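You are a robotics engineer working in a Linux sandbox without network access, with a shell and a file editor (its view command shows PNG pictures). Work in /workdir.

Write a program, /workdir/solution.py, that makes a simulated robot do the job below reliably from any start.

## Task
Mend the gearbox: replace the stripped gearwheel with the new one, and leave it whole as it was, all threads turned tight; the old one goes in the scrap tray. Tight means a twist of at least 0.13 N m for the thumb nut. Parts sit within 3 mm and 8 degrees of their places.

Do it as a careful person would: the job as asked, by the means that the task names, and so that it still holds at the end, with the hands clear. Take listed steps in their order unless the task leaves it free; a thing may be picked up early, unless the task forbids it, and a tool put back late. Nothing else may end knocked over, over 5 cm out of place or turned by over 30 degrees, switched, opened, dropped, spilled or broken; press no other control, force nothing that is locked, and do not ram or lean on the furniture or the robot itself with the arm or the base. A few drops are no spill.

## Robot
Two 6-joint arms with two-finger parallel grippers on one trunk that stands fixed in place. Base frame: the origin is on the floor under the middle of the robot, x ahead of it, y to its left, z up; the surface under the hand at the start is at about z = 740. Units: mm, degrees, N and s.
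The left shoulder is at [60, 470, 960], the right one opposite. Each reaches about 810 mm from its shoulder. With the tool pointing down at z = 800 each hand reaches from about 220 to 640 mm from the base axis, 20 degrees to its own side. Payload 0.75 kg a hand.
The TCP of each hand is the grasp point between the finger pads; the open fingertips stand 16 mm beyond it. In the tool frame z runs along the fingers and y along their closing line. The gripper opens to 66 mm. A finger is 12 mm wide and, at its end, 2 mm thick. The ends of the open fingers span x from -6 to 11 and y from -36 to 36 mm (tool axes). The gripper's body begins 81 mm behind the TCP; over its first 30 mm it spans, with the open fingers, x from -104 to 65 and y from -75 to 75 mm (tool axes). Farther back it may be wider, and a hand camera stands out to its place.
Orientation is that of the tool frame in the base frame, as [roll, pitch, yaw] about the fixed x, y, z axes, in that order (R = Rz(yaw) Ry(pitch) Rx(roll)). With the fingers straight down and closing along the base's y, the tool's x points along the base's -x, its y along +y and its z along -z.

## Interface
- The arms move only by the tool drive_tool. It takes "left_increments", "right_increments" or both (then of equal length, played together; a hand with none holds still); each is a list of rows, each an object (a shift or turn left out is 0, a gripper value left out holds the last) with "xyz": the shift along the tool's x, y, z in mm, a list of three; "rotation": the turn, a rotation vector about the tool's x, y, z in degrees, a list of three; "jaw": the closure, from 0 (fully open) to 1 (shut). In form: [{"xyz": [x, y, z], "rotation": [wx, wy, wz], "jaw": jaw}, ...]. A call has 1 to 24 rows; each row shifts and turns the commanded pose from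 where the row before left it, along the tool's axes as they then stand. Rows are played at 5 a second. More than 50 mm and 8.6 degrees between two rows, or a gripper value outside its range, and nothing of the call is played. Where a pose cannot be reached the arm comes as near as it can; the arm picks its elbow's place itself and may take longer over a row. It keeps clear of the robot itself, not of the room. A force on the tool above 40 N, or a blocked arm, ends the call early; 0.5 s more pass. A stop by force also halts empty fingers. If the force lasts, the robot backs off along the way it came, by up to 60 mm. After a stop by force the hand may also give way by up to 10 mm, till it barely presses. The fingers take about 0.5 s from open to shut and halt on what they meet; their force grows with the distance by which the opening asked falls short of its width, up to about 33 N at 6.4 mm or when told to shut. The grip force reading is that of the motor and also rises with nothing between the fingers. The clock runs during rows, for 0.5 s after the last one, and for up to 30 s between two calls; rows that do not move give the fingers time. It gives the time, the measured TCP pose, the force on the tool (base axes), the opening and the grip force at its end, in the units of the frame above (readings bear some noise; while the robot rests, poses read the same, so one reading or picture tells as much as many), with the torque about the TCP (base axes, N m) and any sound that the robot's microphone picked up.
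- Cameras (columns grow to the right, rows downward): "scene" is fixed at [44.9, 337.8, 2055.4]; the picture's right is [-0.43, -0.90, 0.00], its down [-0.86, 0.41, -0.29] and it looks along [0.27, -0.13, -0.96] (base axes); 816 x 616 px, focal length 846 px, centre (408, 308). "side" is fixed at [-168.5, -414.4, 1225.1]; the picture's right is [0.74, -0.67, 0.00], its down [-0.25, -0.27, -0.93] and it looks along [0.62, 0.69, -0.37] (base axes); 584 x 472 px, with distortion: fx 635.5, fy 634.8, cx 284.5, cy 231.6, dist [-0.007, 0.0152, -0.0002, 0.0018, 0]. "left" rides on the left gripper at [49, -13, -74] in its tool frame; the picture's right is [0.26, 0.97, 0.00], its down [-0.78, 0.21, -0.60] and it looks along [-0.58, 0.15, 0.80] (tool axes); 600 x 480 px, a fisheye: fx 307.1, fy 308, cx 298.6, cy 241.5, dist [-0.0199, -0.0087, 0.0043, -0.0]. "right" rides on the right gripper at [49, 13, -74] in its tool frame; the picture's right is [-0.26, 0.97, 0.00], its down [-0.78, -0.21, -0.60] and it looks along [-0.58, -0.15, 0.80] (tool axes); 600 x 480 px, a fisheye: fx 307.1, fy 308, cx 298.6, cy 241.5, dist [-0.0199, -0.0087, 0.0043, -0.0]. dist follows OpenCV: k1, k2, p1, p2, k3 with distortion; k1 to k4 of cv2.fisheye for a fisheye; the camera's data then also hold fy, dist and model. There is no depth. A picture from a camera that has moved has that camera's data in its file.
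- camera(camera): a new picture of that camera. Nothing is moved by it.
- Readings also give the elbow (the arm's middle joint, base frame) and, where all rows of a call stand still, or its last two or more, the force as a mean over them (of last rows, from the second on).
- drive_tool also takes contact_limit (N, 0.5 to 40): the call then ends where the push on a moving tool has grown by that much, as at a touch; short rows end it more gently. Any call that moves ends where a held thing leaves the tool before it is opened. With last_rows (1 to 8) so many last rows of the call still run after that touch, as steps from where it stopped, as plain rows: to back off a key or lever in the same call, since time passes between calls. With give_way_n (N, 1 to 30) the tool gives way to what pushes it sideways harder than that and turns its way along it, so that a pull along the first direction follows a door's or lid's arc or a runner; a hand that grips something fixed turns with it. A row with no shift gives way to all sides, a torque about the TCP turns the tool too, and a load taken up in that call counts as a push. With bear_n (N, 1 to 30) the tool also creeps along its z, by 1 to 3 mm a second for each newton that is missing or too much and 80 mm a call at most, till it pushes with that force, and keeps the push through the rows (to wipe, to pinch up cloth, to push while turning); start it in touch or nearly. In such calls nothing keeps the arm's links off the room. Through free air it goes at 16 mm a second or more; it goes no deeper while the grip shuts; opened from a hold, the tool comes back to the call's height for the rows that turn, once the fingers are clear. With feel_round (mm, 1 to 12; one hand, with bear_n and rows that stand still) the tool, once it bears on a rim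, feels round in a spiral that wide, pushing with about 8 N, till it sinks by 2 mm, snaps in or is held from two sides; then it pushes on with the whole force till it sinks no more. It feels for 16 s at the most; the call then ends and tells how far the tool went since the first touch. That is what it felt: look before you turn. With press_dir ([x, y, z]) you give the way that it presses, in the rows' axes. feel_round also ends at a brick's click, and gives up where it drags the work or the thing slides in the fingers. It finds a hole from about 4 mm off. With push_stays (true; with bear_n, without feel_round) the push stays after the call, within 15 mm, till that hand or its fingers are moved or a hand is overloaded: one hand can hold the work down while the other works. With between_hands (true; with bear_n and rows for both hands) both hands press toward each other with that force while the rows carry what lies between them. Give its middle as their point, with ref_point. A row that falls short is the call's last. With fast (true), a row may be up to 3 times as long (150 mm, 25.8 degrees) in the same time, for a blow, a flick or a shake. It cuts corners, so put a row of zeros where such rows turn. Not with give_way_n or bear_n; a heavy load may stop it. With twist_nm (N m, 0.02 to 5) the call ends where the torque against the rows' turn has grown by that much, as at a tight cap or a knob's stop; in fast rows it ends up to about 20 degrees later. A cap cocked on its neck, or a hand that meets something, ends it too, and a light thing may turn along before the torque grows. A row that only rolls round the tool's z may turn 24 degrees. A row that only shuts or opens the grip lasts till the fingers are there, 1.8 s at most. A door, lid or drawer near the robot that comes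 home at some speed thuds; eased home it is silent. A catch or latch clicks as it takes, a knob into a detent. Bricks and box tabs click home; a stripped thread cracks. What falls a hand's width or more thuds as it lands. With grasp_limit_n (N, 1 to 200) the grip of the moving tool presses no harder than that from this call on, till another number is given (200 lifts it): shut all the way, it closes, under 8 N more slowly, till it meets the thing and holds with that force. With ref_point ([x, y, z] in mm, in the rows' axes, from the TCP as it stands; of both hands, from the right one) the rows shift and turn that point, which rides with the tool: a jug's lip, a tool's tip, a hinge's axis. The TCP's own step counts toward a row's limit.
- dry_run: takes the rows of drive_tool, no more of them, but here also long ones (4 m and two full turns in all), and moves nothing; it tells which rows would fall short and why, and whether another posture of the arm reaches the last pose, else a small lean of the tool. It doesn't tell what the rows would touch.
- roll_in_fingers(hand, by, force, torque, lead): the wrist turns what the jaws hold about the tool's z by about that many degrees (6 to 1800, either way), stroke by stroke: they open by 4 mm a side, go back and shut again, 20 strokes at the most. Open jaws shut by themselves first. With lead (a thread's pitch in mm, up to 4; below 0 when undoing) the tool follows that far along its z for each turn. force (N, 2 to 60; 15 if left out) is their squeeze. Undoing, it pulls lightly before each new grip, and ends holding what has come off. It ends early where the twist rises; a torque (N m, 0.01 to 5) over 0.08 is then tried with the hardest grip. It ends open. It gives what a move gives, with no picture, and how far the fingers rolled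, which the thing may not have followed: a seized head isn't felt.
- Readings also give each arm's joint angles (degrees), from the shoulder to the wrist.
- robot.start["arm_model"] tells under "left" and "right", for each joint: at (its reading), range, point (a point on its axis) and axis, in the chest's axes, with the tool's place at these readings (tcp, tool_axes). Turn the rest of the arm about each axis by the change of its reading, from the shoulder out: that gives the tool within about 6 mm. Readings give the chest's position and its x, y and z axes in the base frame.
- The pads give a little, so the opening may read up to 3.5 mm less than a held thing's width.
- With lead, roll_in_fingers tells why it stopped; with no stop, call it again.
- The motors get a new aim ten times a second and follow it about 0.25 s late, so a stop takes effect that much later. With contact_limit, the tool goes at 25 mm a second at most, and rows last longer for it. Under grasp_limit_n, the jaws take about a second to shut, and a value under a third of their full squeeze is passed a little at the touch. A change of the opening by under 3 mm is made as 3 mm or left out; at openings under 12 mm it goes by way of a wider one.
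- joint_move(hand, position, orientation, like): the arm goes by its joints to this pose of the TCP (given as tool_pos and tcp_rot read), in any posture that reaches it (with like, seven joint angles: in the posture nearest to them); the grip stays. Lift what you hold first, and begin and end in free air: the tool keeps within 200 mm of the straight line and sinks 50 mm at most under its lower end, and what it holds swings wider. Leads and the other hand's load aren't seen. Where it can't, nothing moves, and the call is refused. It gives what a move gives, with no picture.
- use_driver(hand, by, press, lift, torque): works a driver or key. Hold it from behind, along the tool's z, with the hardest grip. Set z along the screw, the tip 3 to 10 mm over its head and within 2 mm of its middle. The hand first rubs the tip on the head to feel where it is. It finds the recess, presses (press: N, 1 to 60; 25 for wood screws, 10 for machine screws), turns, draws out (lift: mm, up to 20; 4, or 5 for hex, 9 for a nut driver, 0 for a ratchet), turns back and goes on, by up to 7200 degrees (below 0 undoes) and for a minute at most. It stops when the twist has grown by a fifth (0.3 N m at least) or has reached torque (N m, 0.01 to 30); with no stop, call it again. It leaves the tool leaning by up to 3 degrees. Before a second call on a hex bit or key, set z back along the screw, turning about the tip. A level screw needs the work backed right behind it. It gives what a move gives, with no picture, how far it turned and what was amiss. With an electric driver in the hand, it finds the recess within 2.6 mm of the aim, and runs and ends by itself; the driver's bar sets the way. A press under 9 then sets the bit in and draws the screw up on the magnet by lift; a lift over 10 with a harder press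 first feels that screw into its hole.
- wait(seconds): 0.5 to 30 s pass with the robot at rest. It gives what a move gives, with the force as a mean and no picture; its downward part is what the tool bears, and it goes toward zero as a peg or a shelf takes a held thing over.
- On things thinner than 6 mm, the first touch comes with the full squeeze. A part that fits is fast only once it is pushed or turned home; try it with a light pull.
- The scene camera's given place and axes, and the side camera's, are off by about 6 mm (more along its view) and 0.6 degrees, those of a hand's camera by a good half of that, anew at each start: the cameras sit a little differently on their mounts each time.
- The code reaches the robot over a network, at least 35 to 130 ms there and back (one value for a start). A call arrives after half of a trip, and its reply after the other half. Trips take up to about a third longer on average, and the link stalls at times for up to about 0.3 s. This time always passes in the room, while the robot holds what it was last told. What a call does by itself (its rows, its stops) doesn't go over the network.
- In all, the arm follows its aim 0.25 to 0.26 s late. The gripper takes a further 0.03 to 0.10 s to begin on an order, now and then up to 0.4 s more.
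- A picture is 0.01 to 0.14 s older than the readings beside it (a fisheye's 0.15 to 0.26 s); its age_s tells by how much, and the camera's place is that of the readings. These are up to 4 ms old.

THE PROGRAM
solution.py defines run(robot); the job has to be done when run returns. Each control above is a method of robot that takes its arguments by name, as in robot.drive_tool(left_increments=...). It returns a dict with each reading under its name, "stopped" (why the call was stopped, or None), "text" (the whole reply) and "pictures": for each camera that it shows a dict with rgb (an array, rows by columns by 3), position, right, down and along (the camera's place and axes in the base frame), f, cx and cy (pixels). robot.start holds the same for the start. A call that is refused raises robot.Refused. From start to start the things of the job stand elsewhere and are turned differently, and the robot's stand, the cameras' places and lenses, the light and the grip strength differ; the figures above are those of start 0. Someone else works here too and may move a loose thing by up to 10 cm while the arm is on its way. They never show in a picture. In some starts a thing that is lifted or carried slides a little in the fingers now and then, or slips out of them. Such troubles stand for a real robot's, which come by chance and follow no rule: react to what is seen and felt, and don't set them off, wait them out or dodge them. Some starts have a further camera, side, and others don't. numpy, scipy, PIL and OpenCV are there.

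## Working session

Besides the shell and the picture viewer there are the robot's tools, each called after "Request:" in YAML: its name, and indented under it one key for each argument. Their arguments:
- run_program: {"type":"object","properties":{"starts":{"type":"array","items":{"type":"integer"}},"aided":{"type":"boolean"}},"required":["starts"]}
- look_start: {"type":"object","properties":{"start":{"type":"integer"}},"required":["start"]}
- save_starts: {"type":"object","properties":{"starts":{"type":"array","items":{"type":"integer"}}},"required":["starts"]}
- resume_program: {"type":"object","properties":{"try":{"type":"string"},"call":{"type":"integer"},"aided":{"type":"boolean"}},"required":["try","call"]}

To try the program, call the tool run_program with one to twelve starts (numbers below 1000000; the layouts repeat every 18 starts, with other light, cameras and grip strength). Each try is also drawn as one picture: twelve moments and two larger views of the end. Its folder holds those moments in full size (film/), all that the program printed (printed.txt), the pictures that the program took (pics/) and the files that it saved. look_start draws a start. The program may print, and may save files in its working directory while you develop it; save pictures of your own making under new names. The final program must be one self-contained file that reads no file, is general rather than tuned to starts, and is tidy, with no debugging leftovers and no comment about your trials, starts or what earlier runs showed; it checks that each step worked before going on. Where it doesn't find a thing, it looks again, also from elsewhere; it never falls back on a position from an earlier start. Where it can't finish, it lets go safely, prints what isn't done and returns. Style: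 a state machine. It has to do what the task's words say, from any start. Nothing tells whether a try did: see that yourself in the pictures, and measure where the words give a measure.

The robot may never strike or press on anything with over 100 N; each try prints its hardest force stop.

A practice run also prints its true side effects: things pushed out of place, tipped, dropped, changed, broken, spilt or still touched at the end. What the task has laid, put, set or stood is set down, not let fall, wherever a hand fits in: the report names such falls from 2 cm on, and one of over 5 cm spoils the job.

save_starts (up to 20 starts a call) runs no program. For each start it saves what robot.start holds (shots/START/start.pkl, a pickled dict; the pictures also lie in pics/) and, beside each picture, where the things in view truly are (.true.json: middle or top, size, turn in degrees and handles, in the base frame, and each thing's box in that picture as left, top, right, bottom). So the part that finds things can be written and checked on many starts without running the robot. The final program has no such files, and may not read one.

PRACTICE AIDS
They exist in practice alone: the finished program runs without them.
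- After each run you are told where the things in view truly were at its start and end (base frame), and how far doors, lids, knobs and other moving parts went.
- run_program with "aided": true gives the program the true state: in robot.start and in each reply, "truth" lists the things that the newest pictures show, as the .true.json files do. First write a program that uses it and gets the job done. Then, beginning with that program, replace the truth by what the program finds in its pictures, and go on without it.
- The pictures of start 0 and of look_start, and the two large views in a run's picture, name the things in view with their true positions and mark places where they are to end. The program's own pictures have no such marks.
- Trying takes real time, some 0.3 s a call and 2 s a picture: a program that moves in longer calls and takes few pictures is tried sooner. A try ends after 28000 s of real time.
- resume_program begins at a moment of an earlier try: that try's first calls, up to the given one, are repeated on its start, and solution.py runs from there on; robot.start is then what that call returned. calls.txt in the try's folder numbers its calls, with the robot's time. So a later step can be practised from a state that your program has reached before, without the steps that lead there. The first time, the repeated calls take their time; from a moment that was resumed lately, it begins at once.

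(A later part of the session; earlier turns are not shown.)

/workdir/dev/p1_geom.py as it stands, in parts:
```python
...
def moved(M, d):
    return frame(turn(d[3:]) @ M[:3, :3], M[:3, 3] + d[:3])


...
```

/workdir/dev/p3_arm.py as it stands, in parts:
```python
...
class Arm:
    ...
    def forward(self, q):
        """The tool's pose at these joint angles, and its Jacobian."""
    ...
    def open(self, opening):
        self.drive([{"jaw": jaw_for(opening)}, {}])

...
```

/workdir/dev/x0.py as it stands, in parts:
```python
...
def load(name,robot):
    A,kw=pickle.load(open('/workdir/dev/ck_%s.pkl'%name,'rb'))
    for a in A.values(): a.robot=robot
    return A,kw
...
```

Request:
run_program:
  starts: [0,1,3,6,10,14,2,8]
  aided: true

```text
start 0: the program ran to its end; ended at 120 s after 68 calls; force stops 0; side effects: none; picture: runs/030_start0/film.png
truly, at the start (base frame, mm): gearbox bed middle [357.0, 122.0, 799.0], turned -65.0 degrees; idler gear middle [350.0, 137.0, 809.0], turned -65.0 degrees; gearwheel middle [414.0, 327.0, 757.0], turned 135.0 degrees; bearing bar middle [357.0, 122.0, 831.0], turned -65.0 degrees; thumb nut middle [330.0, 178.0, 843.0], turned -65.0 degrees; thumb nut middle [383.0, 66.0, 843.0], turned -65.0 degrees; stripped gearwheel middle [364.0, 106.0, 817.0], turned -65.0 degrees; scrap top [445.0, -42.0, 753.0], turned 149.0 degrees; scrap tray middle [445.0, -42.0, 760.0], turned 149.0 degrees; gearbox work board middle [388.0, 107.0, 744.0], turned -81.0 degrees; blue club t-shirt middle [514.0, -415.0, 775.0], its own corners (two of the hem, then the upper outer ends) [[539.0, -474.0, 741.0], [491.0, -424.0, 741.0], [525.0, -309.0, 741.0], [553.0, -390.0, 741.0]], the middle of its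 top edge [536.0, -399.0, 817.0], 17% lying open
truly, at the end (base frame, mm): gearbox bed middle [357.0, 122.0, 799.0], turned -65.0 degrees; idler gear middle [350.0, 137.0, 809.0], turned -65.0 degrees; gearwheel middle [414.0, 327.0, 757.0], turned 135.0 degrees; bearing bar middle [357.0, 122.0, 831.0], turned -65.0 degrees; thumb nut middle [330.0, 178.0, 843.0], turned -65.0 degrees; thumb nut middle [383.0, 66.0, 843.0], turned -65.0 degrees; stripped gearwheel middle [364.0, 106.0, 817.0], turned -65.0 degrees; scrap top [445.0, -42.0, 753.0], turned 149.0 degrees; blue club t-shirt middle [514.0, -415.0, 775.0], its own corners (two of the hem, then the upper outer ends) [[539.0, -474.0, 741.0], [491.0, -424.0, 741.0], [525.0, -309.0, 741.0], [553.0, -390.0, 741.0]], the middle of its top edge [536.0, -399.0, 817.0], 17% lying open; gearbox work board middle [388.0, 107.0, 744.0], turned -81.0 degrees

start 1: the program ran to its end; ended at 163 s after 83 calls; force stops 0; side effects: none; picture: runs/030_start1/film.png
truly, at the start (base frame, mm): gearbox bed middle [343.0, 23.0, 799.0], turned -62.0 degrees; idler gear middle [335.0, 38.0, 809.0], turned -62.0 degrees; gearwheel middle [495.0, 170.0, 753.0], turned -170.0 degrees; bearing bar middle [343.0, 23.0, 831.0], turned -62.0 degrees; thumb nut middle [314.0, 78.0, 843.0], turned -62.0 degrees; thumb nut middle [372.0, -32.0, 843.0], turned -62.0 degrees; stripped gearwheel middle [351.0, 8.0, 817.0], turned -62.0 degrees; scrap top [419.0, -137.0, 753.0], turned -113.0 degrees; scrap tray middle [419.0, -137.0, 760.0], turned -113.0 degrees; gearbox work board middle [389.0, 4.0, 744.0], turned -78.0 degrees; gearbox leaflet middle [719.0, -9.0, 873.0], turned -91.0 degrees
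truly, at the end (base frame, mm): gearbox bed middle [343.0, 23.0, 799.0], turned -62.0 degrees; idler gear middle [335.0, 38.0, 809.0], turned -62.0 degrees; gearwheel middle [495.0, 170.0, 753.0], turned -170.0 degrees; bearing bar middle [343.0, 23.0, 831.0], turned -62.0 degrees; thumb nut middle [314.0, 78.0, 843.0], turned -62.0 degrees; thumb nut middle [372.0, -32.0, 843.0], turned -62.0 degrees; stripped gearwheel middle [351.0, 8.0, 817.0], turned -62.0 degrees; scrap top [419.0, -137.0, 753.0], turned -113.0 degrees; blue club t-shirt middle [514.0, -465.0, 775.0], its own corners (two of the hem, then the upper outer ends) [[538.0, -525.0, 741.0], [491.0, -474.0, 741.0], [525.0, -359.0, 741.0], [553.0, -440.0, 741.0]], the middle of its top edge [536.0, -449.0, 817.0], 17% lying open; scrap tray middle [419.0, -137.0, 760.0], turned -113.0 degrees

start 3: the program ran to its end; ended at 161 s after 83 calls; force stops 0; side effects: none; picture: runs/030_start3/film.png
truly, at the start (base frame, mm): gearbox bed middle [337.0, 58.0, 799.0], turned -82.0 degrees; idler gear middle [335.0, 75.0, 809.0], turned -82.0 degrees; gearwheel middle [460.0, 145.0, 757.0], turned 149.0 degrees; bearing bar middle [337.0, 58.0, 831.0], turned -82.0 degrees; thumb nut middle [329.0, 120.0, 843.0], turned -82.0 degrees; thumb nut middle [346.0, -3.0, 843.0], turned -82.0 degrees; stripped gearwheel middle [340.0, 42.0, 817.0], turned -82.0 degrees; scrap top [417.0, -159.0, 753.0], turned 156.0 degrees; scrap tray middle [417.0, -159.0, 760.0], turned 156.0 degrees; gearbox work board middle [391.0, -10.0, 744.0], turned -82.0 degrees; gearbox leaflet middle [702.0, 39.0, 873.0], turned -95.0 degrees
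truly, at the end (base frame, mm): gearbox bed middle [337.0, 58.0, 799.0], turned -82.0 degrees; idler gear middle [335.0, 75.0, 809.0], turned -82.0 degrees; gearwheel middle [460.0, 145.0, 757.0], turned 149.0 degrees; bearing bar middle [337.0, 58.0, 831.0], turned -82.0 degrees; thumb nut middle [329.0, 120.0, 843.0], turned -82.0 degrees; thumb nut middle [346.0, -3.0, 843.0], turned -82.0 degrees; stripped gearwheel middle [340.0, 42.0, 817.0], turned -82.0 degrees; scrap top [417.0, -159.0, 753.0], turned 156.0 degrees; blue club t-shirt middle [464.0, -465.0, 775.0], its own corners (two of the hem, then the upper outer ends) [[488.0, -525.0, 741.0], [441.0, -474.0, 741.0], [475.0, -359.0, 741.0], [503.0, -440.0, 741.0]], the middle of its top edge [486.0, -449.0, 817.0], 17% lying open; scrap tray middle [417.0, -159.0, 760.0], turned 156.0 degrees; tape measure middle [650.0, 554.0, 773.0], turned -115.0 degrees

start 6: the program ran to its end; ended at 119 s after 68 calls; force stops 0; side effects: none; picture: runs/030_start6/film.png
truly, at the start (base frame, mm): gearbox bed middle [466.0, 35.0, 799.0], turned -96.0 degrees; idler gear middle [467.0, 52.0, 809.0], turned -96.0 degrees; gearwheel middle [356.0, 112.0, 757.0], turned -20.0 degrees; bearing bar middle [466.0, 35.0, 831.0], turned -96.0 degrees; thumb nut middle [472.0, 97.0, 843.0], turned -96.0 degrees; thumb nut middle [459.0, -26.0, 843.0], turned -96.0 degrees; stripped gearwheel middle [464.0, 18.0, 817.0], turned -96.0 degrees; scrap top [442.0, -119.0, 753.0], turned -114.0 degrees; scrap tray middle [442.0, -119.0, 760.0], turned -114.0 degrees; gearbox work board middle [426.0, 32.0, 744.0], turned -98.0 degrees
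truly, at the end (base frame, mm): gearbox bed middle [466.0, 35.0, 799.0], turned -96.0 degrees; idler gear middle [467.0, 52.0, 809.0], turned -96.0 degrees; gearwheel middle [356.0, 112.0, 757.0], turned -20.0 degrees; bearing bar middle [466.0, 35.0, 831.0], turned -96.0 degrees; thumb nut middle [472.0, 97.0, 843.0], turned -96.0 degrees; thumb nut middle [459.0, -26.0, 843.0], turned -96.0 degrees; stripped gearwheel middle [464.0, 18.0, 817.0], turned -96.0 degrees; scrap top [442.0, -119.0, 753.0], turned -114.0 degrees; blue club t-shirt middle [564.0, -465.0, 775.0], its own corners (two of the hem, then the upper outer ends) [[588.0, -525.0, 741.0], [541.0, -474.0, 741.0], [575.0, -359.0, 741.0], [603.0, -440.0, 741.0]], the middle of its top edge [586.0, -449.0, 817.0], 17% lying open; scrap tray middle [442.0, -119.0, 760.0], turned -114.0 degrees

start 10: the program ran to its end; ended at 120 s after 68 calls; force stops 0; side effects: none; picture: runs/030_start10/film.png
truly, at the start (base frame, mm): gearbox bed middle [412.0, 80.0, 799.0], turned -68.0 degrees; idler gear middle [406.0, 96.0, 809.0], turned -68.0 degrees; gearwheel middle [543.0, 60.0, 757.0], turned -173.0 degrees; bearing bar middle [412.0, 80.0, 831.0], turned -68.0 degrees; thumb nut middle [389.0, 138.0, 843.0], turned -68.0 degrees; thumb nut middle [435.0, 23.0, 843.0], turned -68.0 degrees; stripped gearwheel middle [419.0, 65.0, 817.0], turned -68.0 degrees; scrap top [448.0, -94.0, 753.0], turned 33.0 degrees; scrap tray middle [448.0, -94.0, 760.0], turned 33.0 degrees; gearbox work board middle [431.0, 47.0, 744.0], turned -95.0 degrees; blue club t-shirt middle [514.0, -415.0, 775.0], its own corners (two of the hem, then the upper outer ends) [[538.0, -475.0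, 741.0], [491.0, -424.0, 741.0], [525.0, -309.0, 741.0], [553.0, -390.0, 741.0]], the middle of its top edge [536.0, -399.0, 817.0], 17% lying open; gearbox leaflet middle [765.0, 44.0, 873.0], turned -86.0 degrees
truly, at the end (base frame, mm): gearbox bed middle [412.0, 80.0, 799.0], turned -68.0 degrees; idler gear middle [406.0, 96.0, 809.0], turned -68.0 degrees; gearwheel middle [543.0, 60.0, 757.0], turned -173.0 degrees; bearing bar middle [412.0, 80.0, 831.0], turned -68.0 degrees; thumb nut middle [389.0, 138.0, 843.0], turned -68.0 degrees; thumb nut middle [435.0, 23.0, 843.0], turned -68.0 degrees; stripped gearwheel middle [419.0, 65.0, 817.0], turned -68.0 degrees; scrap top [448.0, -94.0, 753.0], turned 33.0 degrees; blue club t-shirt middle [514.0, -415.0, 775.0], its own corners (two of the hem, then the upper outer ends) [[538.0, -475.0, 741.0], [491.0, -424.0, 741.0], [525.0, -309.0, 741.0], [553.0, -390.0, 741.0]], the middle of its top edge [536.0, -399.0, 817.0], 17% lying open

start 14: the program ran to its end; ended at 120 s after 68 calls; force stops 0; side effects: none; picture: runs/030_start14/film.png
truly, at the start (base frame, mm): gearbox bed middle [368.0, 118.0, 799.0], turned -82.0 degrees; idler gear middle [366.0, 135.0, 809.0], turned -82.0 degrees; gearwheel middle [478.0, 288.0, 757.0], turned 34.0 degrees; bearing bar middle [368.0, 118.0, 831.0], turned -82.0 degrees; thumb nut middle [360.0, 180.0, 843.0], turned -82.0 degrees; thumb nut middle [376.0, 57.0, 843.0], turned -82.0 degrees; stripped gearwheel middle [370.0, 102.0, 817.0], turned -82.0 degrees; scrap top [500.0, -20.0, 753.0], turned -113.0 degrees; gearbox work board middle [416.0, 57.0, 744.0], turned -88.0 degrees; scrap tray middle [500.0, -20.0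, 760.0], turned -113.0 degrees
truly, at the end (base frame, mm): gearbox bed middle [368.0, 118.0, 799.0], turned -82.0 degrees; idler gear middle [366.0, 135.0, 809.0], turned -82.0 degrees; gearwheel middle [478.0, 288.0, 757.0], turned 34.0 degrees; bearing bar middle [368.0, 118.0, 831.0], turned -82.0 degrees; thumb nut middle [360.0, 180.0, 843.0], turned -82.0 degrees; thumb nut middle [376.0, 57.0, 843.0], turned -82.0 degrees; stripped gearwheel middle [370.0, 102.0, 817.0], turned -82.0 degrees; scrap top [500.0, -20.0, 753.0], turned -113.0 degrees; blue club t-shirt middle [564.0, -465.0, 775.0], its own corners (two of the hem, then the upper outer ends) [[589.0, -524.0, 741.0], [541.0, -474.0, 741.0], [575.0, -359.0, 741.0], [603.0, -440.0, 741.0]], the middle of its top edge [586.0, -449.0, 817.0], 17% lying open

start 2: the program ran to its end; ended at 168 s after 83 calls; force stops 0; side effects: none; picture: runs/030_start2/film.png
truly, at the start (base frame, mm): gearbox bed middle [351.0, 24.0, 799.0], turned -75.0 degrees; idler gear middle [346.0, 41.0, 809.0], turned -75.0 degrees; gearwheel middle [490.0, 141.0, 757.0], turned -158.0 degrees; bearing bar middle [351.0, 24.0, 831.0], turned -75.0 degrees; thumb nut middle [334.0, 84.0, 843.0], turned -75.0 degrees; thumb nut middle [367.0, -35.0, 843.0], turned -75.0 degrees; stripped gearwheel middle [355.0, 8.0, 817.0], turned -75.0 degrees; scrap top [417.0, -156.0, 753.0], turned -91.0 degrees; scrap tray middle [417.0, -156.0, 760.0], turned -91.0 degrees; gearbox work board middle [381.0, 13.0, 744.0], turned -91.0 degrees
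truly, at the end (base frame, mm): gearbox bed middle [351.0, 24.0, 799.0], turned -75.0 degrees; idler gear middle [346.0, 41.0, 809.0], turned -75.0 degrees; gearwheel middle [490.0, 141.0, 757.0], turned -158.0 degrees; bearing bar middle [351.0, 24.0, 831.0], turned -75.0 degrees; thumb nut middle [334.0, 84.0, 843.0], turned -75.0 degrees; thumb nut middle [367.0, -35.0, 843.0], turned -75.0 degrees; stripped gearwheel middle [355.0, 8.0, 817.0], turned -75.0 degrees; scrap top [417.0, -156.0, 753.0], turned -91.0 degrees; blue club t-shirt middle [464.0, -465.0, 775.0], its own corners (two of the hem, then the upper outer ends) [[488.0, -525.0, 741.0], [441.0, -474.0, 741.0], [475.0, -359.0, 741.0], [503.0, -440.0, 741.0]], the middle of its top edge [486.0, -449.0, 817.0], 17% lying open; scrap tray middle [417.0, -156.0, 760.0], turned -91.0 degrees; tape measure middle [650.0, 554.0, 773.0], turned -115.0 degrees

start 8: the program ran to its end; ended at 125 s after 68 calls; force stops 0; side effects: none; picture: runs/030_start8/film.png
truly, at the start (base frame, mm): gearbox bed middle [427.0, 67.0, 799.0], turned -89.0 degrees; idler gear middle [427.0, 84.0, 809.0], turned -89.0 degrees; gearwheel middle [412.0, 219.0, 757.0], turned -49.0 degrees; bearing bar middle [427.0, 67.0, 831.0], turned -89.0 degrees; thumb nut middle [426.0, 129.0, 843.0], turned -89.0 degrees; thumb nut middle [429.0, 5.0, 843.0], turned -89.0 degrees; stripped gearwheel middle [428.0, 50.0, 817.0], turned -89.0 degrees; scrap top [472.0, -93.0, 753.0], turned 166.0 degrees; gearbox work board middle [430.0, 40.0, 744.0], turned -92.0 degrees; scrap tray middle [472.0, -93.0, 760.0], turned 166.0 degrees
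truly, at the end (base frame, mm): gearbox bed middle [427.0, 67.0, 799.0], turned -89.0 degrees; idler gear middle [427.0, 84.0, 809.0], turned -89.0 degrees; gearwheel middle [412.0, 219.0, 757.0], turned -49.0 degrees; bearing bar middle [427.0, 67.0, 831.0], turned -89.0 degrees; thumb nut middle [426.0, 129.0, 843.0], turned -89.0 degrees; thumb nut middle [429.0, 5.0, 843.0], turned -89.0 degrees; stripped gearwheel middle [428.0, 50.0, 817.0], turned -89.0 degrees; scrap top [472.0, -93.0, 753.0], turned 166.0 degrees; blue club t-shirt middle [514.0, -415.0, 775.0], its own corners (two of the hem, then the upper outer ends) [[538.0, -475.0, 741.0], [491.0, -424.0, 741.0], [525.0, -309.0, 741.0], [553.0, -390.0, 741.0]], the middle of its top edge [536.0, -399.0, 817.0], 17% lying open
```

```bash
cd /workdir/dev; cat > t22.py <<'EOF'
from view import *
from scipy.optimize import least_squares
for f in sorted(glob.glob('/workdir/runs/030_*/views.pkl')):
    out,true,L,R=pickle.load(open(f,'rb'))
    for arm in (L,R):
        V=[v for v in out if v['side']==arm.side and v['score']>0.62]
        if len(V)<4: continue
        def res(x,model):
            r=[]
            for v in V:
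                if model=='joint': T=arm.forward(v['joints']+x[:6])[0]
                elif model=='tcp': T=moved(v['read'],x[:6])
                elif model=='both': T=arm.forward(v['joints']+x[:6])[0];T=moved(T,np.r_[x[6:9],0,0,0])
                Tt=true@inv(v['rel'])
                r.append(gap(T,Tt)*(1,1,1,3,3,3))
            return np.array(r)
        print(f[14:25],arm.side,len(V),'raw err',np.mean([gap(v['read'],true@inv(v['rel'])) for v in V],0))
        for m in('joint','both'):
            s=least_squares(lambda x:np.r_[res(x,m).ravel(),x*.01],np.zeros(9))
            print('    ',m,s.x,'rms',np.sqrt((res(s.x,m)**2).mean(0))/(1,1,1,3,3,3))
EOF
python t22.py
```

```text
030_start0/ left 12 raw err [ 4.36  8.34 -1.89  3.36  1.02 -0.82]
     joint [-0.48  1.48 -2.05 -1.53  3.75 -0.75  0.    0.    0.  ] rms [0.46 1.35 0.83 0.24 0.41 0.14]
     both [ 0.73 -0.22  0.11 -1.52  3.32  0.45 12.8  -0.23 -2.72] rms [0.46 0.4  0.54 0.24 0.41 0.14]
030_start0/ right 7 raw err [ 3.55 -2.63 -2.7  -1.88  1.48 -3.17]
     joint [-0.28  2.11 -3.85 -0.39  4.05  3.02  0.    0.    0.  ] rms [0.91 0.66 0.8  0.2  0.44 0.11]
     both [-0.73  0.1   0.57 -0.27  1.69  2.58 -1.03  8.    3.75] rms [0.6  0.26 0.57 0.21 0.43 0.12]
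030_start1/ left 12 raw err [ 5.03  1.39 -6.95  4.96 -3.61  4.72]
     joint [ 1.69  2.01 -2.44 -6.04  2.02  7.49  0.    0.    0.  ] rms [0.97 1.02 0.87 0.22 0.36 0.14]
     both [ 1.72  0.58 -0.3  -6.04  1.39  7.52  3.56 -4.97 -1.99] rms [0.72 0.63 0.82 0.21 0.36 0.14]
030_start1/ right 12 raw err [ 1.96  2.56 -0.69 -1.84 -2.83  0.93]
     joint [ 1.17  1.1  -1.97 -3.43  0.98  0.49  0.    0.    0.  ] rms [0.58 0.63 0.59 0.29 0.47 0.11]
     both [ 0.68  0.23 -0.69 -3.41  0.62 -0.   -2.6   4.97 -1.73] rms [0.5  0.39 0.49 0.29 0.47 0.12]
030_start10 left 12 raw err [-1.79 -2.3   2.22 -1.28  0.12  0.07]
     joint [-0.05 -0.71  0.83  0.98 -1.   -0.14  0.    0.    0.  ] rms [0.88 0.64 0.6  0.29 0.37 0.14]
     both [-0.7  -0.28  0.69  0.98 -1.28 -0.79 -5.17 -3.14  3.23] rms [0.78 0.56 0.54 0.28 0.37 0.14]
030_start10 right 6 raw err [-2.8   6.65  0.79 -1.47 -5.02  5.96]
     joint [ 1.66 -0.06  0.13 -3.56 -1.45 -4.51  0.    0.    0.  ] rms [0.95 0.88 0.61 0.26 0.69 0.11]
     both [  0.57   0.88   0.13  -3.2   -2.36  -5.69 -10.27   3.52   8.96] rms [1.   0.2  0.52 0.3  0.64 0.1 ]
030_start14 left 12 raw err [-1.98 -0.21  0.87 -1.67  1.32  3.62]
     joint [-0.71 -0.47  0.57  2.23 -0.42  2.25  0.    0.    0.  ] rms [0.61 0.38 0.45 0.14 0.3  0.07]
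     both [-0.96 -0.17 -0.14  2.23 -0.03  2.   -2.85  0.16 -1.1 ] rms [0.55 0.3  0.4  0.14 0.3  0.07]
030_start14 right 7 raw err [ 2.17 -4.55 -1.15 -1.4   0.16  0.68]
     joint [-0.32  0.36 -0.72 -0.16  1.68 -1.04  0.    0.    0.  ] rms [0.47 0.29 0.44 0.11 0.35 0.1 ]
     both [ 0.02 -0.42  0.62 -0.27  1.12 -0.68  4.16  0.81 -0.45] rms [0.34 0.19 0.4  0.1  0.36 0.08]
030_start2/ left 12 raw err [ 2.19  0.75 -1.27  2.2  -1.73 -3.15]
     joint [ 0.76  0.89 -1.39 -2.71  1.35 -1.97  0.    0.    0.  ] rms [0.56 0.94 0.61 0.28 0.32 0.12]
     both [ 1.22 -0.28  0.15 -2.71  1.03 -1.51  6.14 -1.6  -2.8 ] rms [0.53 0.46 0.61 0.28 0.32 0.12]
030_start2/ right 12 raw err [ 2.83 -0.95  0.48 -0.81 -0.27 -3.8 ]
     joint [ 0.01  0.68 -1.37 -0.91  1.23  3.9   0.    0.    0.  ] rms [0.71 0.46 0.8  0.29 0.52 0.11]
     both [-0.52  0.21 -0.63 -0.88  0.98  3.36 -3.61  4.06 -0.67] rms [0.65 0.33 0.78 0.29 0.51 0.11]
030_start3/ left 12 raw err [ -6.13 -12.1   -0.69  -2.68  -2.41   3.13]
     joint [ 1.5  -1.17  2.05 -0.27 -4.4   4.7   0.    0.    0.  ] rms [1.   1.75 0.8  0.21 0.28 0.09]
     both [ -0.29   0.42  -0.83  -0.28  -3.2    2.91 -17.49  -2.34  -0.83] rms [0.64 0.49 0.38 0.2  0.27 0.09]
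030_start3/ right 12 raw err [ 2.26 -1.83 -4.56 -3.53 -3.97  2.82]
     joint [ 1.42  1.31 -1.82 -5.05  1.77 -1.1   0.    0.    0.  ] rms [0.69 0.68 0.59 0.18 0.35 0.11]
     both [ 1.43  0.1  -0.02 -5.05  1.22 -1.1   1.86  3.47 -2.28] rms [0.56 0.39 0.53 0.17 0.35 0.11]
030_start6/ left 12 raw err [ 0.5   0.21  0.94 -0.53  0.72  2.09]
     joint [-0.28  0.16 -0.49  0.67  0.44  1.79  0.    0.    0.  ] rms [0.49 0.56 0.71 0.2  0.32 0.08]
     both [-0.27  0.12 -0.76  0.67  0.74  1.8   0.09  0.08 -1.77] rms [0.5  0.54 0.71 0.2  0.32 0.08]
030_start6/ right 7 raw err [-0.27 -0.89  0.87 -0.61  0.06  0.95]
     joint [-0.03  0.21 -0.66 -0.01  0.96 -1.04  0.    0.    0.  ] rms [0.42 0.35 0.59 0.16 0.4  0.06]
     both [-0.61  0.25 -1.09  0.15  1.37 -1.65 -4.5   3.26 -1.98] rms [0.3  0.26 0.59 0.16 0.38 0.07]
030_start8/ left 12 raw err [-2.11 -2.74  0.99 -1.96 -0.22 -2.06]
     joint [-0.08 -1.27  2.1   1.21 -2.38 -2.27  0.    0.    0.  ] rms [0.77 0.56 0.48 0.24 0.28 0.04]
     both [-0.04 -0.56  0.37  1.21 -1.43 -2.22 -1.97  2.69 -2.33] rms [0.54 0.25 0.3  0.24 0.28 0.04]
030_start8/ right 7 raw err [ 0.08  2.1  -2.68 -2.57 -1.61 -0.84]
     joint [ 1.15  1.68 -2.8  -3.4   2.27  2.26  0.    0.    0.  ] rms [1.1  0.67 0.82 0.13 0.63 0.06]
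     both [-0.34  0.36  0.01 -3.    0.79  0.72 -9.25 11.99  2.17] rms [0.56 0.14 0.78 0.12 0.57 0.05]
```

```bash
cd /workdir; ls shots | tr '\n' ' '; python - <<'EOF'
import json,glob,os
for k in sorted(map(int,os.listdir('shots'))):
    T={}
    for f in glob.glob('shots/%d/pics/*.true.json'%k):
        for t in json.load(open(f))['things']: T[t['name']]=t
    g=lambda n:(T[n]['centre'],T[n]['yaw'],T[n]['tilt']) if n in T else None
    print(k,'side' if glob.glob('shots/%d/pics/*side.png'%k) else '    ',g('gearbox bed'),g('gearwheel'),g('scrap tray'))
EOF
grep -n "TROUBLE\|LOST\|TRUE" runs/028_start*/log.txt | cut -c1-330
```

```text
0 1 10 11 12 13 14 15 16 17 2 3 4 5 6 7 8 9 0 side ([357.0, 122.0, 799.0], -65.0, 0) ([414.0, 327.0, 757.0], 135.0, 0) ([445.0, -42.0, 760.0], 149.0, 0)
1 side ([343.0, 23.0, 799.0], -62.0, 0) ([495.0, 170.0, 753.0], -170.0, 13) ([419.0, -137.0, 760.0], -113.0, 0)
2 side ([351.0, 24.0, 799.0], -75.0, 0) ([490.0, 141.0, 757.0], -158.0, 0) ([417.0, -156.0, 760.0], -91.0, 0)
3 side ([337.0, 58.0, 799.0], -82.0, 0) ([460.0, 145.0, 757.0], 149.0, 0) ([417.0, -159.0, 760.0], 156.0, 0)
4 side ([390.0, 69.0, 799.0], -71.0, 0) ([512.0, 254.0, 757.0], -129.0, 0) ([479.0, -106.0, 760.0], -83.0, 0)
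5 side ([422.0, 58.0, 799.0], -128.0, 0) ([489.0, 256.0, 757.0], -156.0, 0) ([472.0, -118.0, 760.0], -108.0, 0)
6 side ([466.0, 35.0, 799.0], -96.0, 0) ([356.0, 112.0, 757.0], -20.0, 0) ([442.0, -119.0, 760.0], -114.0, 0)
7 side ([347.0, 99.0, 799.0], -55.0, 0) ([501.0, 230.0, 757.0], -21.0, 0) ([341.0, -84.0, 760.0], 92.0, 0)
8 side ([427.0, 67.0, 799.0], -89.0, 0) ([412.0, 219.0, 757.0], -49.0, 0) ([472.0, -93.0, 760.0], 166.0, 0)
9 side ([402.0, 69.0, 799.0], -81.0, 0) ([550.0, 230.0, 757.0], 35.0, 0) ([457.0, -85.0, 760.0], -96.0, 0)
10 side ([412.0, 80.0, 799.0], -68.0, 0) ([543.0, 60.0, 757.0], -173.0, 0) ([448.0, -94.0, 760.0], 33.0, 0)
11 side ([407.0, 74.0, 799.0], -104.0, 0) ([510.0, 122.0, 757.0], -79.0, 0) ([459.0, -111.0, 760.0], -93.0, 0)
12 side ([384.0, 77.0, 799.0], -83.0, 0) ([411.0, 267.0, 757.0], 91.0, 0) ([398.0, -131.0, 760.0], -100.0, 0)
13 side ([386.0, -8.0, 799.0], -121.0, 0) ([422.0, 205.0, 757.0], 141.0, 0) ([395.0, -168.0, 760.0], 6.0, 0)
14 side ([368.0, 118.0, 799.0], -82.0, 0) ([478.0, 288.0, 757.0], 34.0, 0) ([500.0, -20.0, 760.0], -113.0, 0)
15 side ([348.0, 41.0, 799.0], -87.0, 0) ([456.0, 52.0, 757.0], -11.0, 0) ([373.0, -165.0, 760.0], -99.0, 0)
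16 side ([355.0, 87.0, 799.0], -70.0, 0) ([410.0, 245.0, 757.0], 40.0, 0) ([349.0, -108.0, 760.0], -14.0, 0)
17 side ([326.0, 200.0, 799.0], -86.0, 0) ([436.0, 254.0, 757.0], -82.0, 0) ([457.0, -46.0, 760.0], -12.0, 0)
runs/028_start0/log.txt:236:TROUBLE the gearbox is not where it was
runs/028_start0/log.txt:238:  TRUE [('gearbox bed', [351.0, 119.0, 799.0], -72.0, 0), ('gearwheel', [357.0, 103.0, 817.0], 159.0, 0), ('bearing bar', [351.0, 118.0, 831.0], -72.0, 0), ('thumb nut', [330.0, 176.0, 888.0], -105.0, 1), ('thumb nut', [371.0, 60.0, 843.0], -149.0, 0), ('stripped gearwheel', [436.0, -28.0, 761.0], -68
runs/028_start1/log.txt:41:TROUBLE the gearbox is not where it was
runs/028_start1/log.txt:43:  TRUE [('gearbox bed', [335.0, 58.0, 799.0], -63.0, 0), ('gearwheel', [483.0, 403.0, 748.0], -86.0, 0), ('bearing bar', [335.0, 58.0, 831.0], -63.0, 0), ('thumb nut', [306.0, 113.0, 843.0], -63.0, 0), ('thumb nut', [363.0, 2.0, 843.0], -63.0, 0), ('stripped gearwheel', [343.0, 43.0, 817.0], -63.0, 0),
runs/028_start1/log.txt:132:TROUBLE the left arm was stopped: stopped in row 5 (left hand): the held thing left the tool; the commanded pose is now the measured one
runs/028_start1/log.txt:134:  TRUE [('gearbox bed', [333.0, 58.0, 799.0], -64.0, 0), ('gearwheel', [483.0, 403.0, 748.0], -86.0, 0), ('bearing bar', [362.0, 347.0, 745.0], 3.0, 0), ('thumb nut', [428.0, 453.0, 747.0], -111.0, 0), ('thumb nut', [352.0, 475.0, 747.0], -91.0, 0), ('stripped gearwheel', [341.0, 42.0, 817.0], -64.0, 
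runs/028_start1/log.txt:135:   LOST bearing bar [360.2  364.   799.93]
runs/028_start1/log.txt:202:TROUBLE the bearing bar sits askew in the fingers
runs/028_start1/log.txt:204:  TRUE [('gearbox bed', [333.0, 58.0, 799.0], -64.0, 0), ('gearwheel', [341.0, 42.0, 817.0], -52.0, 0), ('bearing bar', [355.0, 69.0, 858.0], -64.0, 1), ('thumb nut', [428.0, 453.0, 747.0], -111.0, 0), ('thumb nut', [352.0, 475.0, 747.0], -91.0, 0), ('stripped gearwheel', [422.0, -137.0, 761.0], -126.
runs/028_start1/log.txt:309:TROUBLE the bearing bar does not find its place
runs/028_start1/log.txt:311:  TRUE [('gearbox bed', [334.0, 57.0, 799.0], -64.0, 0), ('gearwheel', [341.0, 42.0, 817.0], -52.0, 0), ('bearing bar', [331.0, 59.0, 858.0], -64.0, 0), ('thumb nut', [428.0, 453.0, 747.0], -111.0, 0), ('thumb nut', [352.0, 475.0, 747.0], -91.0, 0), ('stripped gearwheel', [422.0, -137.0, 761.0], -126.
runs/028_start1/log.txt:409:TROUBLE the bearing bar does not find its place
runs/028_start1/log.txt:411:  TRUE [('gearbox bed', [334.0, 57.0, 799.0], -64.0, 0), ('gearwheel', [341.0, 42.0, 817.0], -52.0, 0), ('bearing bar', [331.0, 60.0, 859.0], -64.0, 0), ('thumb nut', [428.0, 453.0, 747.0], -111.0, 0), ('thumb nut', [352.0, 475.0, 747.0], -91.0, 0), ('stripped gearwheel', [422.0, -137.0, 761.0], -126.
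runs/028_start1/log.txt:509:TROUBLE the bearing bar does not find its place
runs/028_start1/log.txt:511:  TRUE [('gearbox bed', [334.0, 57.0, 799.0], -64.0, 0), ('gearwheel', [341.0, 42.0, 817.0], -52.0, 0), ('bearing bar', [333.0, 60.0, 859.0], -64.0, 1), ('thumb nut', [428.0, 453.0, 747.0], -111.0, 0), ('thumb nut', [352.0, 475.0, 747.0], -91.0, 0), ('stripped gearwheel', [422.0, -137.0, 761.0], -126.
runs/028_start1/log.txt:594:TROUBLE the bearing bar sits askew in the fingers
runs/028_start1/log.txt:596:  TRUE [('gearbox bed', [334.0, 57.0, 799.0], -64.0, 0), ('gearwheel', [341.0, 42.0, 817.0], -52.0, 0), ('bearing bar', [355.0, 67.0, 860.0], -64.0, 0), ('thumb nut', [428.0, 453.0, 747.0], -111.0, 0), ('thumb nut', [352.0, 475.0, 747.0], -91.0, 0), ('stripped gearwheel', [422.0, -137.0, 761.0], -126.
runs/028_start1/log.txt:608:TROUBLE the left arm was stopped: stopped in row 7 (left hand): the held thing left the tool; the commanded pose is now the measured one
runs/028_start1/log.txt:610:  TRUE [('gearbox bed', [334.0, 57.0, 799.0], -64.0, 0), ('gearwheel', [341.0, 42.0, 817.0], -52.0, 0), ('bearing bar', [369.0, 337.0, 745.0], 17.0, 0), ('thumb nut', [428.0, 453.0, 747.0], -111.0, 0), ('thumb nut', [352.0, 475.0, 747.0], -91.0, 0), ('stripped gearwheel', [422.0, -137.0, 761.0], -126.
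runs/028_start1/log.txt:611:   LOST bearing bar [360.3  363.39 750.1 ]
runs/028_start1/log.txt:616:TROUBLE the bearing bar is not where it was
runs/028_start1/log.txt:618:  TRUE [('gearbox bed', [334.0, 57.0, 799.0], -64.0, 0), ('gearwheel', [341.0, 42.0, 817.0], -52.0, 0), ('bearing bar', [372.0, 286.0, 745.0], 24.0, 0), ('thumb nut', [428.0, 453.0, 747.0], -111.0, 0), ('thumb nut', [352.0, 475.0, 747.0], -91.0, 0), ('stripped gearwheel', [422.0, -137.0, 761.0], -126.
runs/028_start1/log.txt:719:TROUBLE the bearing bar does not find its place
runs/028_start10/log.txt:337:TROUBLE the right thumb nut is not down on the bar
runs/028_start10/log.txt:339:  TRUE [('gearbox bed', [368.0, 96.0, 799.0], -94.0, 0), ('gearwheel', [366.0, 79.0, 817.0], 172.0, 0), ('bearing bar', [368.0, 97.0, 831.0], -94.0, 0), ('thumb nut', [372.0, 158.0, 843.0], 173.0, 0), ('thumb nut', [364.0, 34.0, 843.0], 172.0, 0), ('stripped gearwheel', [454.0, -106.0, 761.0], -137.0
runs/028_start10/log.txt:354:TROUBLE the right thumb nut is not down on the bar
runs/028_start10/log.txt:356:  TRUE [('gearbox bed', [366.0, 97.0, 799.0], -96.0, 0), ('gearwheel', [364.0, 80.0, 817.0], 170.0, 0), ('bearing bar', [366.0, 97.0, 831.0], -96.0, 0), ('thumb nut', [372.0, 159.0, 843.0], 171.0, 0), ('thumb nut', [360.0, 35.0, 843.0], 164.0, 0), ('stripped gearwheel', [454.0, -106.0, 761.0], -137.0
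runs/028_start10/log.txt:371:TROUBLE the right thumb nut is not down on the bar
runs/028_start10/log.txt:373:  TRUE [('gearbox bed', [364.0, 98.0, 799.0], -98.0, 0), ('gearwheel', [362.0, 81.0, 817.0], 168.0, 0), ('bearing bar', [365.0, 98.0, 831.0], -98.0, 0), ('thumb nut', [373.0, 159.0, 843.0], 169.0, 0), ('thumb nut', [356.0, 37.0, 843.0], 161.0, 0), ('stripped gearwheel', [454.0, -106.0, 761.0], -137.0
runs/028_start10/log.txt:388:TROUBLE the right thumb nut is not down on the bar
runs/028_start10/log.txt:390:  TRUE [('gearbox bed', [363.0, 99.0, 799.0], -100.0, 0), ('gearwheel', [360.0, 82.0, 817.0], 166.0, 0), ('bearing bar', [363.0, 100.0, 831.0], -100.0, 0), ('thumb nut', [373.0, 160.0, 843.0], 167.0, 0), ('thumb nut', [352.0, 38.0, 843.0], 158.0, 0), ('stripped gearwheel', [454.0, -106.0, 761.0], -13
runs/028_start14/log.txt:103:TROUBLE the left arm was stopped: stopped in row 7 (left hand): the held thing left the tool; the commanded pose is now the measured one
runs/028_start14/log.txt:105:  TRUE [('gearbox bed', [358.0, 112.0, 799.0], -76.0, 0), ('gearwheel', [478.0, 287.0, 757.0], 34.0, 0), ('bearing bar', [370.0, 228.0, 754.0], -49.0, 0), ('thumb nut', [491.0, 431.0, 747.0], -155.0, 0), ('thumb nut', [307.0, 338.0, 747.0], -92.0, 0), ('stripped gearwheel', [363.0, 96.0, 817.0], -76.
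runs/028_start14/log.txt:106:   LOST bearing bar [363.8  267.37 880.02]
runs/028_start14/log.txt:289:TROUBLE the left arm was stopped: stopped in row 2 (left hand): the held thing left the tool; the commanded pose is now the measured one
runs/028_start14/log.txt:291:  TRUE [('gearbox bed', [347.0, 114.0, 799.0], -77.0, 0), ('gearwheel', [351.0, 97.0, 817.0], 139.0, 0), ('bearing bar', [347.0, 114.0, 831.0], -77.0, 0), ('thumb nut', [334.0, 174.0, 843.0], -164.0, 0), ('thumb nut', [361.0, 53.0, 843.0], 178.0, 0), ('stripped gearwheel', [493.0, -9.0, 761.0], -87.0
runs/028_start14/log.txt:301:TROUBLE the left arm was stopped: stopped in row 2 (left hand): the held thing left the tool; the commanded pose is now the measured one
runs/028_start14/log.txt:303:  TRUE [('gearbox bed', [349.0, 120.0, 799.0], -84.0, 0), ('gearwheel', [350.0, 103.0, 817.0], 132.0, 0), ('bearing bar', [348.0, 120.0, 831.0], -84.0, 0), ('thumb nut', [343.0, 182.0, 843.0], -175.0, 0), ('thumb nut', [355.0, 58.0, 843.0], 171.0, 0), ('stripped gearwheel', [493.0, -9.0, 761.0], -87.
runs/028_start3/log.txt:304:TROUBLE the left thumb nut gives way before it is tight
runs/028_start3/log.txt:306:  TRUE [('gearbox bed', [322.0, 80.0, 801.0], -92.0, 3), ('gearwheel', [321.0, 63.0, 818.0], 152.0, 3), ('bearing bar', [320.0, 80.0, 832.0], -92.0, 3), ('thumb nut', [322.0, 142.0, 844.0], -155.0, 3), ('thumb nut', [318.0, 18.0, 844.0], 154.0, 3), ('stripped gearwheel', [419.0, -158.0, 761.0], -120.0
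runs/028_start6/log.txt:190:TROUBLE the bearing bar is not where it was
runs/028_start6/log.txt:192:  TRUE [('gearbox bed', [410.0, 76.0, 799.0], -127.0, 0), ('gearwheel', [400.0, 63.0, 817.0], -78.0, 0), ('bearing bar', [351.0, 449.0, 745.0], -15.0, 0), ('thumb nut', [456.0, 473.0, 747.0], -107.0, 0), ('thumb nut', [339.0, 493.0, 747.0], -86.0, 0), ('stripped gearwheel', [443.0, -121.0, 761.0], -12
runs/028_start6/log.txt:273:TROUBLE the left arm was stopped: stopped in row 6 (left hand): the held thing left the tool; the commanded pose is now the measured one
runs/028_start6/log.txt:275:  TRUE [('gearbox bed', [398.0, 86.0, 799.0], -141.0, 0), ('gearwheel', [385.0, 76.0, 817.0], -92.0, 0), ('bearing bar', [398.0, 87.0, 831.0], 39.0, 0), ('thumb nut', [456.0, 473.0, 747.0], -107.0, 0), ('thumb nut', [350.0, 47.0, 843.0], 37.0, 0), ('stripped gearwheel', [443.0, -121.0, 761.0], -127.0,
runs/028_start6/log.txt:286:TROUBLE the right thumb nut gives way before it is tight
runs/028_start6/log.txt:288:  TRUE [('gearbox bed', [398.0, 90.0, 800.0], -143.0, 1), ('gearwheel', [384.0, 80.0, 818.0], -95.0, 1), ('bearing bar', [398.0, 90.0, 832.0], 37.0, 1), ('thumb nut', [456.0, 473.0, 747.0], -107.0, 0), ('thumb nut', [349.0, 53.0, 845.0], 33.0, 1), ('stripped gearwheel', [443.0, -121.0, 761.0], -127.0,
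runs/028_start6/log.txt:298:TROUBLE the right thumb nut gives way before it is tight
runs/028_start6/log.txt:300:  TRUE [('gearbox bed', [398.0, 92.0, 800.0], -145.0, 1), ('gearwheel', [384.0, 82.0, 818.0], -97.0, 1), ('bearing bar', [398.0, 93.0, 832.0], 35.0, 1), ('thumb nut', [456.0, 473.0, 747.0], -107.0, 0), ('thumb nut', [347.0, 57.0, 844.0], 29.0, 1), ('stripped gearwheel', [443.0, -121.0, 761.0], -127.0,
runs/028_start6/log.txt:310:TROUBLE the right thumb nut gives way before it is tight
runs/028_start6/log.txt:312:  TRUE [('gearbox bed', [398.0, 94.0, 800.0], -147.0, 1), ('gearwheel', [384.0, 85.0, 818.0], -98.0, 1), ('bearing bar', [398.0, 94.0, 832.0], 33.0, 1), ('thumb nut', [456.0, 473.0, 747.0], -107.0, 0), ('thumb nut', [346.0, 61.0, 844.0], 26.0, 1), ('stripped gearwheel', [443.0, -121.0, 761.0], -127.0,
runs/028_start6/log.txt:322:TROUBLE the left arm was stopped: stopped in row 2 (left hand): the held thing left the tool; the commanded pose is now the measured one
runs/028_start6/log.txt:324:  TRUE [('gearbox bed', [399.0, 100.0, 799.0], -151.0, 0), ('gearwheel', [384.0, 92.0, 817.0], -102.0, 0), ('bearing bar', [399.0, 100.0, 831.0], 29.0, 0), ('thumb nut', [456.0, 473.0, 747.0], -107.0, 0), ('thumb nut', [344.0, 70.0, 843.0], 22.0, 0), ('stripped gearwheel', [443.0, -121.0, 761.0], -127
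runs/028_start6/log.txt:334:TROUBLE the left arm was stopped: stopped in row 2 (left hand): the held thing left the tool; the commanded pose is now the measured one
runs/028_start6/log.txt:336:  TRUE [('gearbox bed', [399.0, 105.0, 799.0], -155.0, 0), ('gearwheel', [384.0, 98.0, 817.0], -106.0, 0), ('bearing bar', [399.0, 105.0, 831.0], 25.0, 0), ('thumb nut', [456.0, 473.0, 747.0], -107.0, 0), ('thumb nut', [343.0, 79.0, 843.0], 17.0, 0), ('stripped gearwheel', [444.0, -121.0, 761.0], -127
runs/028_start6/log.txt:346:TROUBLE the left arm was stopped: stopped in row 2 (left hand): the held thing left the tool; the commanded pose is now the measured one
runs/028_start6/log.txt:348:  TRUE [('gearbox bed', [400.0, 109.0, 799.0], -158.0, 0), ('gearwheel', [384.0, 102.0, 817.0], -109.0, 0), ('bearing bar', [400.0, 109.0, 831.0], 21.0, 0), ('thumb nut', [456.0, 473.0, 747.0], -107.0, 0), ('thumb nut', [342.0, 86.0, 843.0], 12.0, 0), ('stripped gearwheel', [444.0, -121.0, 761.0], -12
runs/028_start6/log.txt:358:TROUBLE the right thumb nut gives way before it is tight
```

```bash
cd /workdir; for s in 0 3 10 14 6; do echo start $s; grep -h -A2 "tight [0-9]" runs/028_start$s/log.txt | grep -v "score\|fix\|==\|TROUBLE\|find box\|^--" | head -9 | cut -c1-260; done; cat runs/029_start6/log.txt | cut -c1-220 | head -60
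```

```text
start 0
   not tight 324 [ 0.06  0.02  0.02  0.03  0.05  0.03  0.02  0.01  0.05  0.04  0.02  0.05  0.1   0.03  0.06  0.09  0.06  0.01  0.03  0.01  0.04  0.01 -0.02  0.05 -0.    0.05 -0.01]
   tight 273 [ 0.01  0.02  0.02 -0.02  0.01  0.04  0.02  0.06  0.03  0.02  0.03  0.07  0.02 -0.    0.01  0.01  0.    0.02  0.04  0.16  0.12  0.17  0.15  0.16  0.25  0.17  0.28  0.24  0.25  0.24  0.29]
   spot left thumb nut 0.82 [  1.99   2.91  -1.39   0.26  -0.26 -95.06]
   grasp cost 20.69
   tight 297 [ 0.05  0.04 -0.02  0.   -0.03  0.11  0.01  0.08  0.06  0.02 -0.03  0.08  0.06  0.08  0.04  0.08  0.02  0.07  0.09  0.05  0.09  0.14  0.17  0.16  0.17  0.19  0.22  0.18  0.2   0.21  0.22  0.23  0.33]
start 3
   tight 249 [0.07 0.05 0.03 0.07 0.03 0.03 0.02 0.02 0.04 0.01 0.03 0.04 0.09 0.05 0.02 0.07 0.11 0.23 0.24 0.28 0.24 0.21 0.18 0.1  0.14 0.15 0.23 0.31 0.34]
   spot left thumb nut 0.89 [  0.91  -0.67  -2.22   0.03  -0.33 -76.65]
   grasp cost 1.80
   not tight 324 [ 0.05  0.01  0.01 -0.03  0.07  0.02  0.02  0.07  0.01  0.03  0.05  0.04  0.06 -0.    0.1  -0.    0.05  0.01 -0.04  0.02 -0.01  0.01  0.03  0.04  0.08  0.08  0.05]
   not tight 258 [-0.01  0.08  0.    0.04  0.    0.08  0.04  0.03  0.08 -0.02  0.06  0.06 -0.02  0.01  0.03  0.07  0.06  0.15  0.23  0.21  0.21  0.27  0.25  0.13  0.24  0.08  0.17  0.2   0.2   0.24  0.21  0.32]
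   tight 39 [0.21 0.26 0.14 0.16 0.12 0.2  0.25 0.23 0.33 0.24]
start 10
   tight 228 [ 0.04  0.06  0.09  0.06  0.07  0.09  0.    0.07 -0.01  0.03  0.03 -0.01  0.08  0.04  0.05  0.11  0.14  0.14  0.14  0.22  0.25  0.28  0.25  0.22  0.25]
   spot left thumb nut 0.86 [   0.47   -2.73    2.69    0.37   -0.16 -154.48]
   grasp cost 0.00
   tight 222 [ 0.1   0.06  0.06  0.03  0.01 -0.01  0.05  0.05 -0.05  0.03  0.05 -0.01  0.05  0.01  0.02  0.08  0.16  0.15  0.14  0.22  0.21  0.29  0.3 ]
   tight 15 [0.28 0.28]
   tight 21 [0.22 0.23 0.28 0.36]
   tight 21 [0.2  0.18 0.26 0.33]
   tight 27 [0.23 0.17 0.26 0.23 0.28 0.34]
start 14
   tight 237 [ 0.03  0.01  0.03  0.07  0.01  0.03  0.02  0.    0.03  0.03  0.02 -0.    0.01  0.02  0.03  0.06  0.13  0.07  0.15  0.13  0.19  0.18  0.21  0.22  0.25  0.28  0.27  0.31]
   spot left thumb nut 0.84 [  2.24  -0.87   1.35   0.12  -0.4  -58.58]
   grasp cost 13.60
   tight 18 [0.22 0.3  0.28]
start 6
   not tight 318 [ 0.05  0.03  0.05  0.02  0.04  0.02  0.06  0.01  0.05  0.04  0.04  0.06  0.06  0.03  0.05  0.04  0.03  0.06  0.01 -0.04  0.08  0.16  0.17  0.17  0.17  0.07  0.09  0.16  0.25  0.25  0.23  0.2   0.15
  0.16  0.21  0.21  0.24]
  !! 433 721.00 stopped in row 6 (left hand): the held thing left the tool; the commanded pose is now the measured one []
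   not tight 39 [ 0.2   0.25  0.26  0.23  0.09  0.13  0.17  0.17 -0.02  0.06]
   not tight 57 [ 0.16  0.26  0.23  0.24  0.26  0.19  0.1   0.16  0.17  0.17 -0.02  0.04 -0.13]
   not tight 45 [ 0.06  0.28  0.23  0.11  0.15  0.09  0.17 -0.09 -0.01]
   not tight 42 [0.14 0.23 0.22 0.19 0.21 0.07 0.11 0.01]
   find box 0.43
   find box 0.85
      fix [ 0.01 -0.28 -0.15] box [ -9.81   9.65 -12.  ] tool [ -2.1   14.9  192.43]
   score 0.80
      fix [-0.26  0.26  0.29] box [-0.37 -0.74  0.16] tool [ 62.21  -1.94 129.84]
   score 0.75
      fix [-0.   -0.    0.09] box [-0.1   0.37  0.02] tool [ 62.21   0.4  106.23]
   height right thumb nut -0.47 0.78
   score 0.76
      fix [ 0.   -0.05  0.04] box [-0.29 -0.37  0.03] tool [ 62.01   0.38 105.33]
   score 0.79
      fix [ 0.65 -0.43 -0.19] box [ 1.46 -1.52 -0.12] tool [ 60.78   1.02 107.57]
   height right thumb nut -0.01 0.77
   score 0.82
      fix [-0.07  0.   -0.11] box [ 0.19 -0.07  0.04] tool [ 61.61   0.89 107.61]
TRIAL 0 0 0 3 at [ 0.54  0.16 20.31] grip 28.80 25.10 undo [ 178. -141.  350.   47.    0.] [-138. -141.  350.   47.    0.] [-139. -140.  350.   47.    0.]
   T 12 0.3/0.06 0.4/0.06 0.3/0.04 0.5/0.04 [-149.   -1.    0.    1.    0.] 25.10
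   T 24 0.4/0.05 0.5/0.05 0.5/0.06 0.7/0.10 [-161.   -1.    0.    1.    0.] 25.10
   T 36 0.7/0.11 0.7/0.09 0.6/0.15 0.9/0.13 [-172.   -1.    0.    1.    0.] 24.90
   T 48 1.0/0.10 1.1/0.18 1.3/0.25 1.4/0.24 [-178.   -1.    0.    1.    0.] 25.10
   T 60 2.1/0.30 2.1/0.28 2.3/0.31 1.9/0.30 [175.  -1.   0.   1.   0.] 25.10
   T 63 2.7/0.40 [174.  -1.   0.   0.   1.] 25.10
   find box 0.87
      fix [-0.18  0.39  0.18] box [-2.14  2.34 -0.34] tool [ -1.48   2.01 190.92]
   score 0.81
      fix [-0.7   0.19  0.1 ] box [ 0.81 -0.65  0.08] tool [ 60.84  -2.58 131.32]
   score 0.77
      fix [ 0.37 -0.15  0.05] box [-0.23 -0.17  0.15] tool [ 62.75   0.72 106.3 ]
   height right thumb nut -0.35 0.76
   score 0.76
      fix [-0.06 -0.01 -0.09] box [ 0.27 -0.25 -0.12] tool [ 61.97   0.06 106.74]
   score 0.79
      fix [ 0.63 -0.3  -0.09] box [ 0.92 -1.19  0.02] tool [ 58.85   3.49 107.76]
   height right thumb nut 0.00 0.78
   score 0.80
      fix [ 0.03 -0.13 -0.16] box [ 0.61 -0.24  0.07] tool [ 62.11   0.33 108.28]
TRIAL 0 0 2 3 at [ 0.74  0.24 19.88] grip 29.10 25.30 undo [ 174. -141.  350.   47.    0.] [-169. -141.  350.   47.    0.] [-169. -141.  350.   47.    0.]
   T 12 0.9/0.13 1.3/0.16 1.5/0.22 1.4/0.21 [-178.   -1.    0.    1.    1.] 25.30
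   T 24 1.3/0.13 1.1/0.13 1.0/0.15 0.5/0.06 [-178.   -1.    0.    2.    1.] 25.20
   T 36 1.0/0.15 1.0/0.16 1.3/0.24 1.7/0.27 [-180.   -2.    0.    3.    2.] 25.10
   T 48 1.2/0.22 1.6/0.21 1.4/0.24 1.2/0.13 [179.  -2.  -1.   4.   1.] 24.90
   T 60 1.0/0.14 1.3/0.20 1.7/0.26 1.7/0.23 [178.  -3.  -1.   6.   1.] 25.10
   T 72 1.8/0.23 1.6/0.24 1.5/0.19 1.1/0.12 [177.  -3.  -1.   7.   1.] 24.80
   find box 0.87
      fix [ 0.1   0.22 -0.01] box [-3.07  4.88 -3.39] tool [ -1.61   6.16 191.51]
   score 0.80
      fix [-0.97  0.25  0.23] box [ 0.94 -0.21 -0.  ] tool [ 63.22  -1.77 129.41]
   score 0.74
      fix [ 0.26 -0.03  0.12] box [-0.16 -0.09  0.03] tool [ 61.13  -0.29 106.76]
   height right thumb nut -0.34 0.74
   score 0.76
      fix [-0.1   0.01 -0.13] box [ 0.43  0.18 -0.02] tool [ 61.99   0.17 106.87]
   score 0.80
      fix [ 0.78 -0.39 -0.07] box [ 0.72 -1.45  0.29] tool [ 60.79   1.14 107.75]
   height right thumb nut 0.03 0.77
   score 0.79
      fix [-0.03  0.02 -0.07] box [ 0.21  0.26 -0.06] tool [ 62.2    0.15 107.14]
TRIAL 2.50 0 0 3 at [ 2.64  0.15 20.39] grip 29.00 25.10 undo [ 177. -144.  347.   53.    0.] [-138. -144.  347.   53.    0.] [-138. -144.  347.   53.    0.]
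   T 12 0.3/0.02 0.3/0.01 0.3/0.07 0.6/0.05 [-149.    0.    0.    0.    0.] 25.10
   T 24 0.4/0.06 0.4/0.06 0.6/0.03 0.9/0.05 [-161.    0.    0.    0.    0.] 25.10
```

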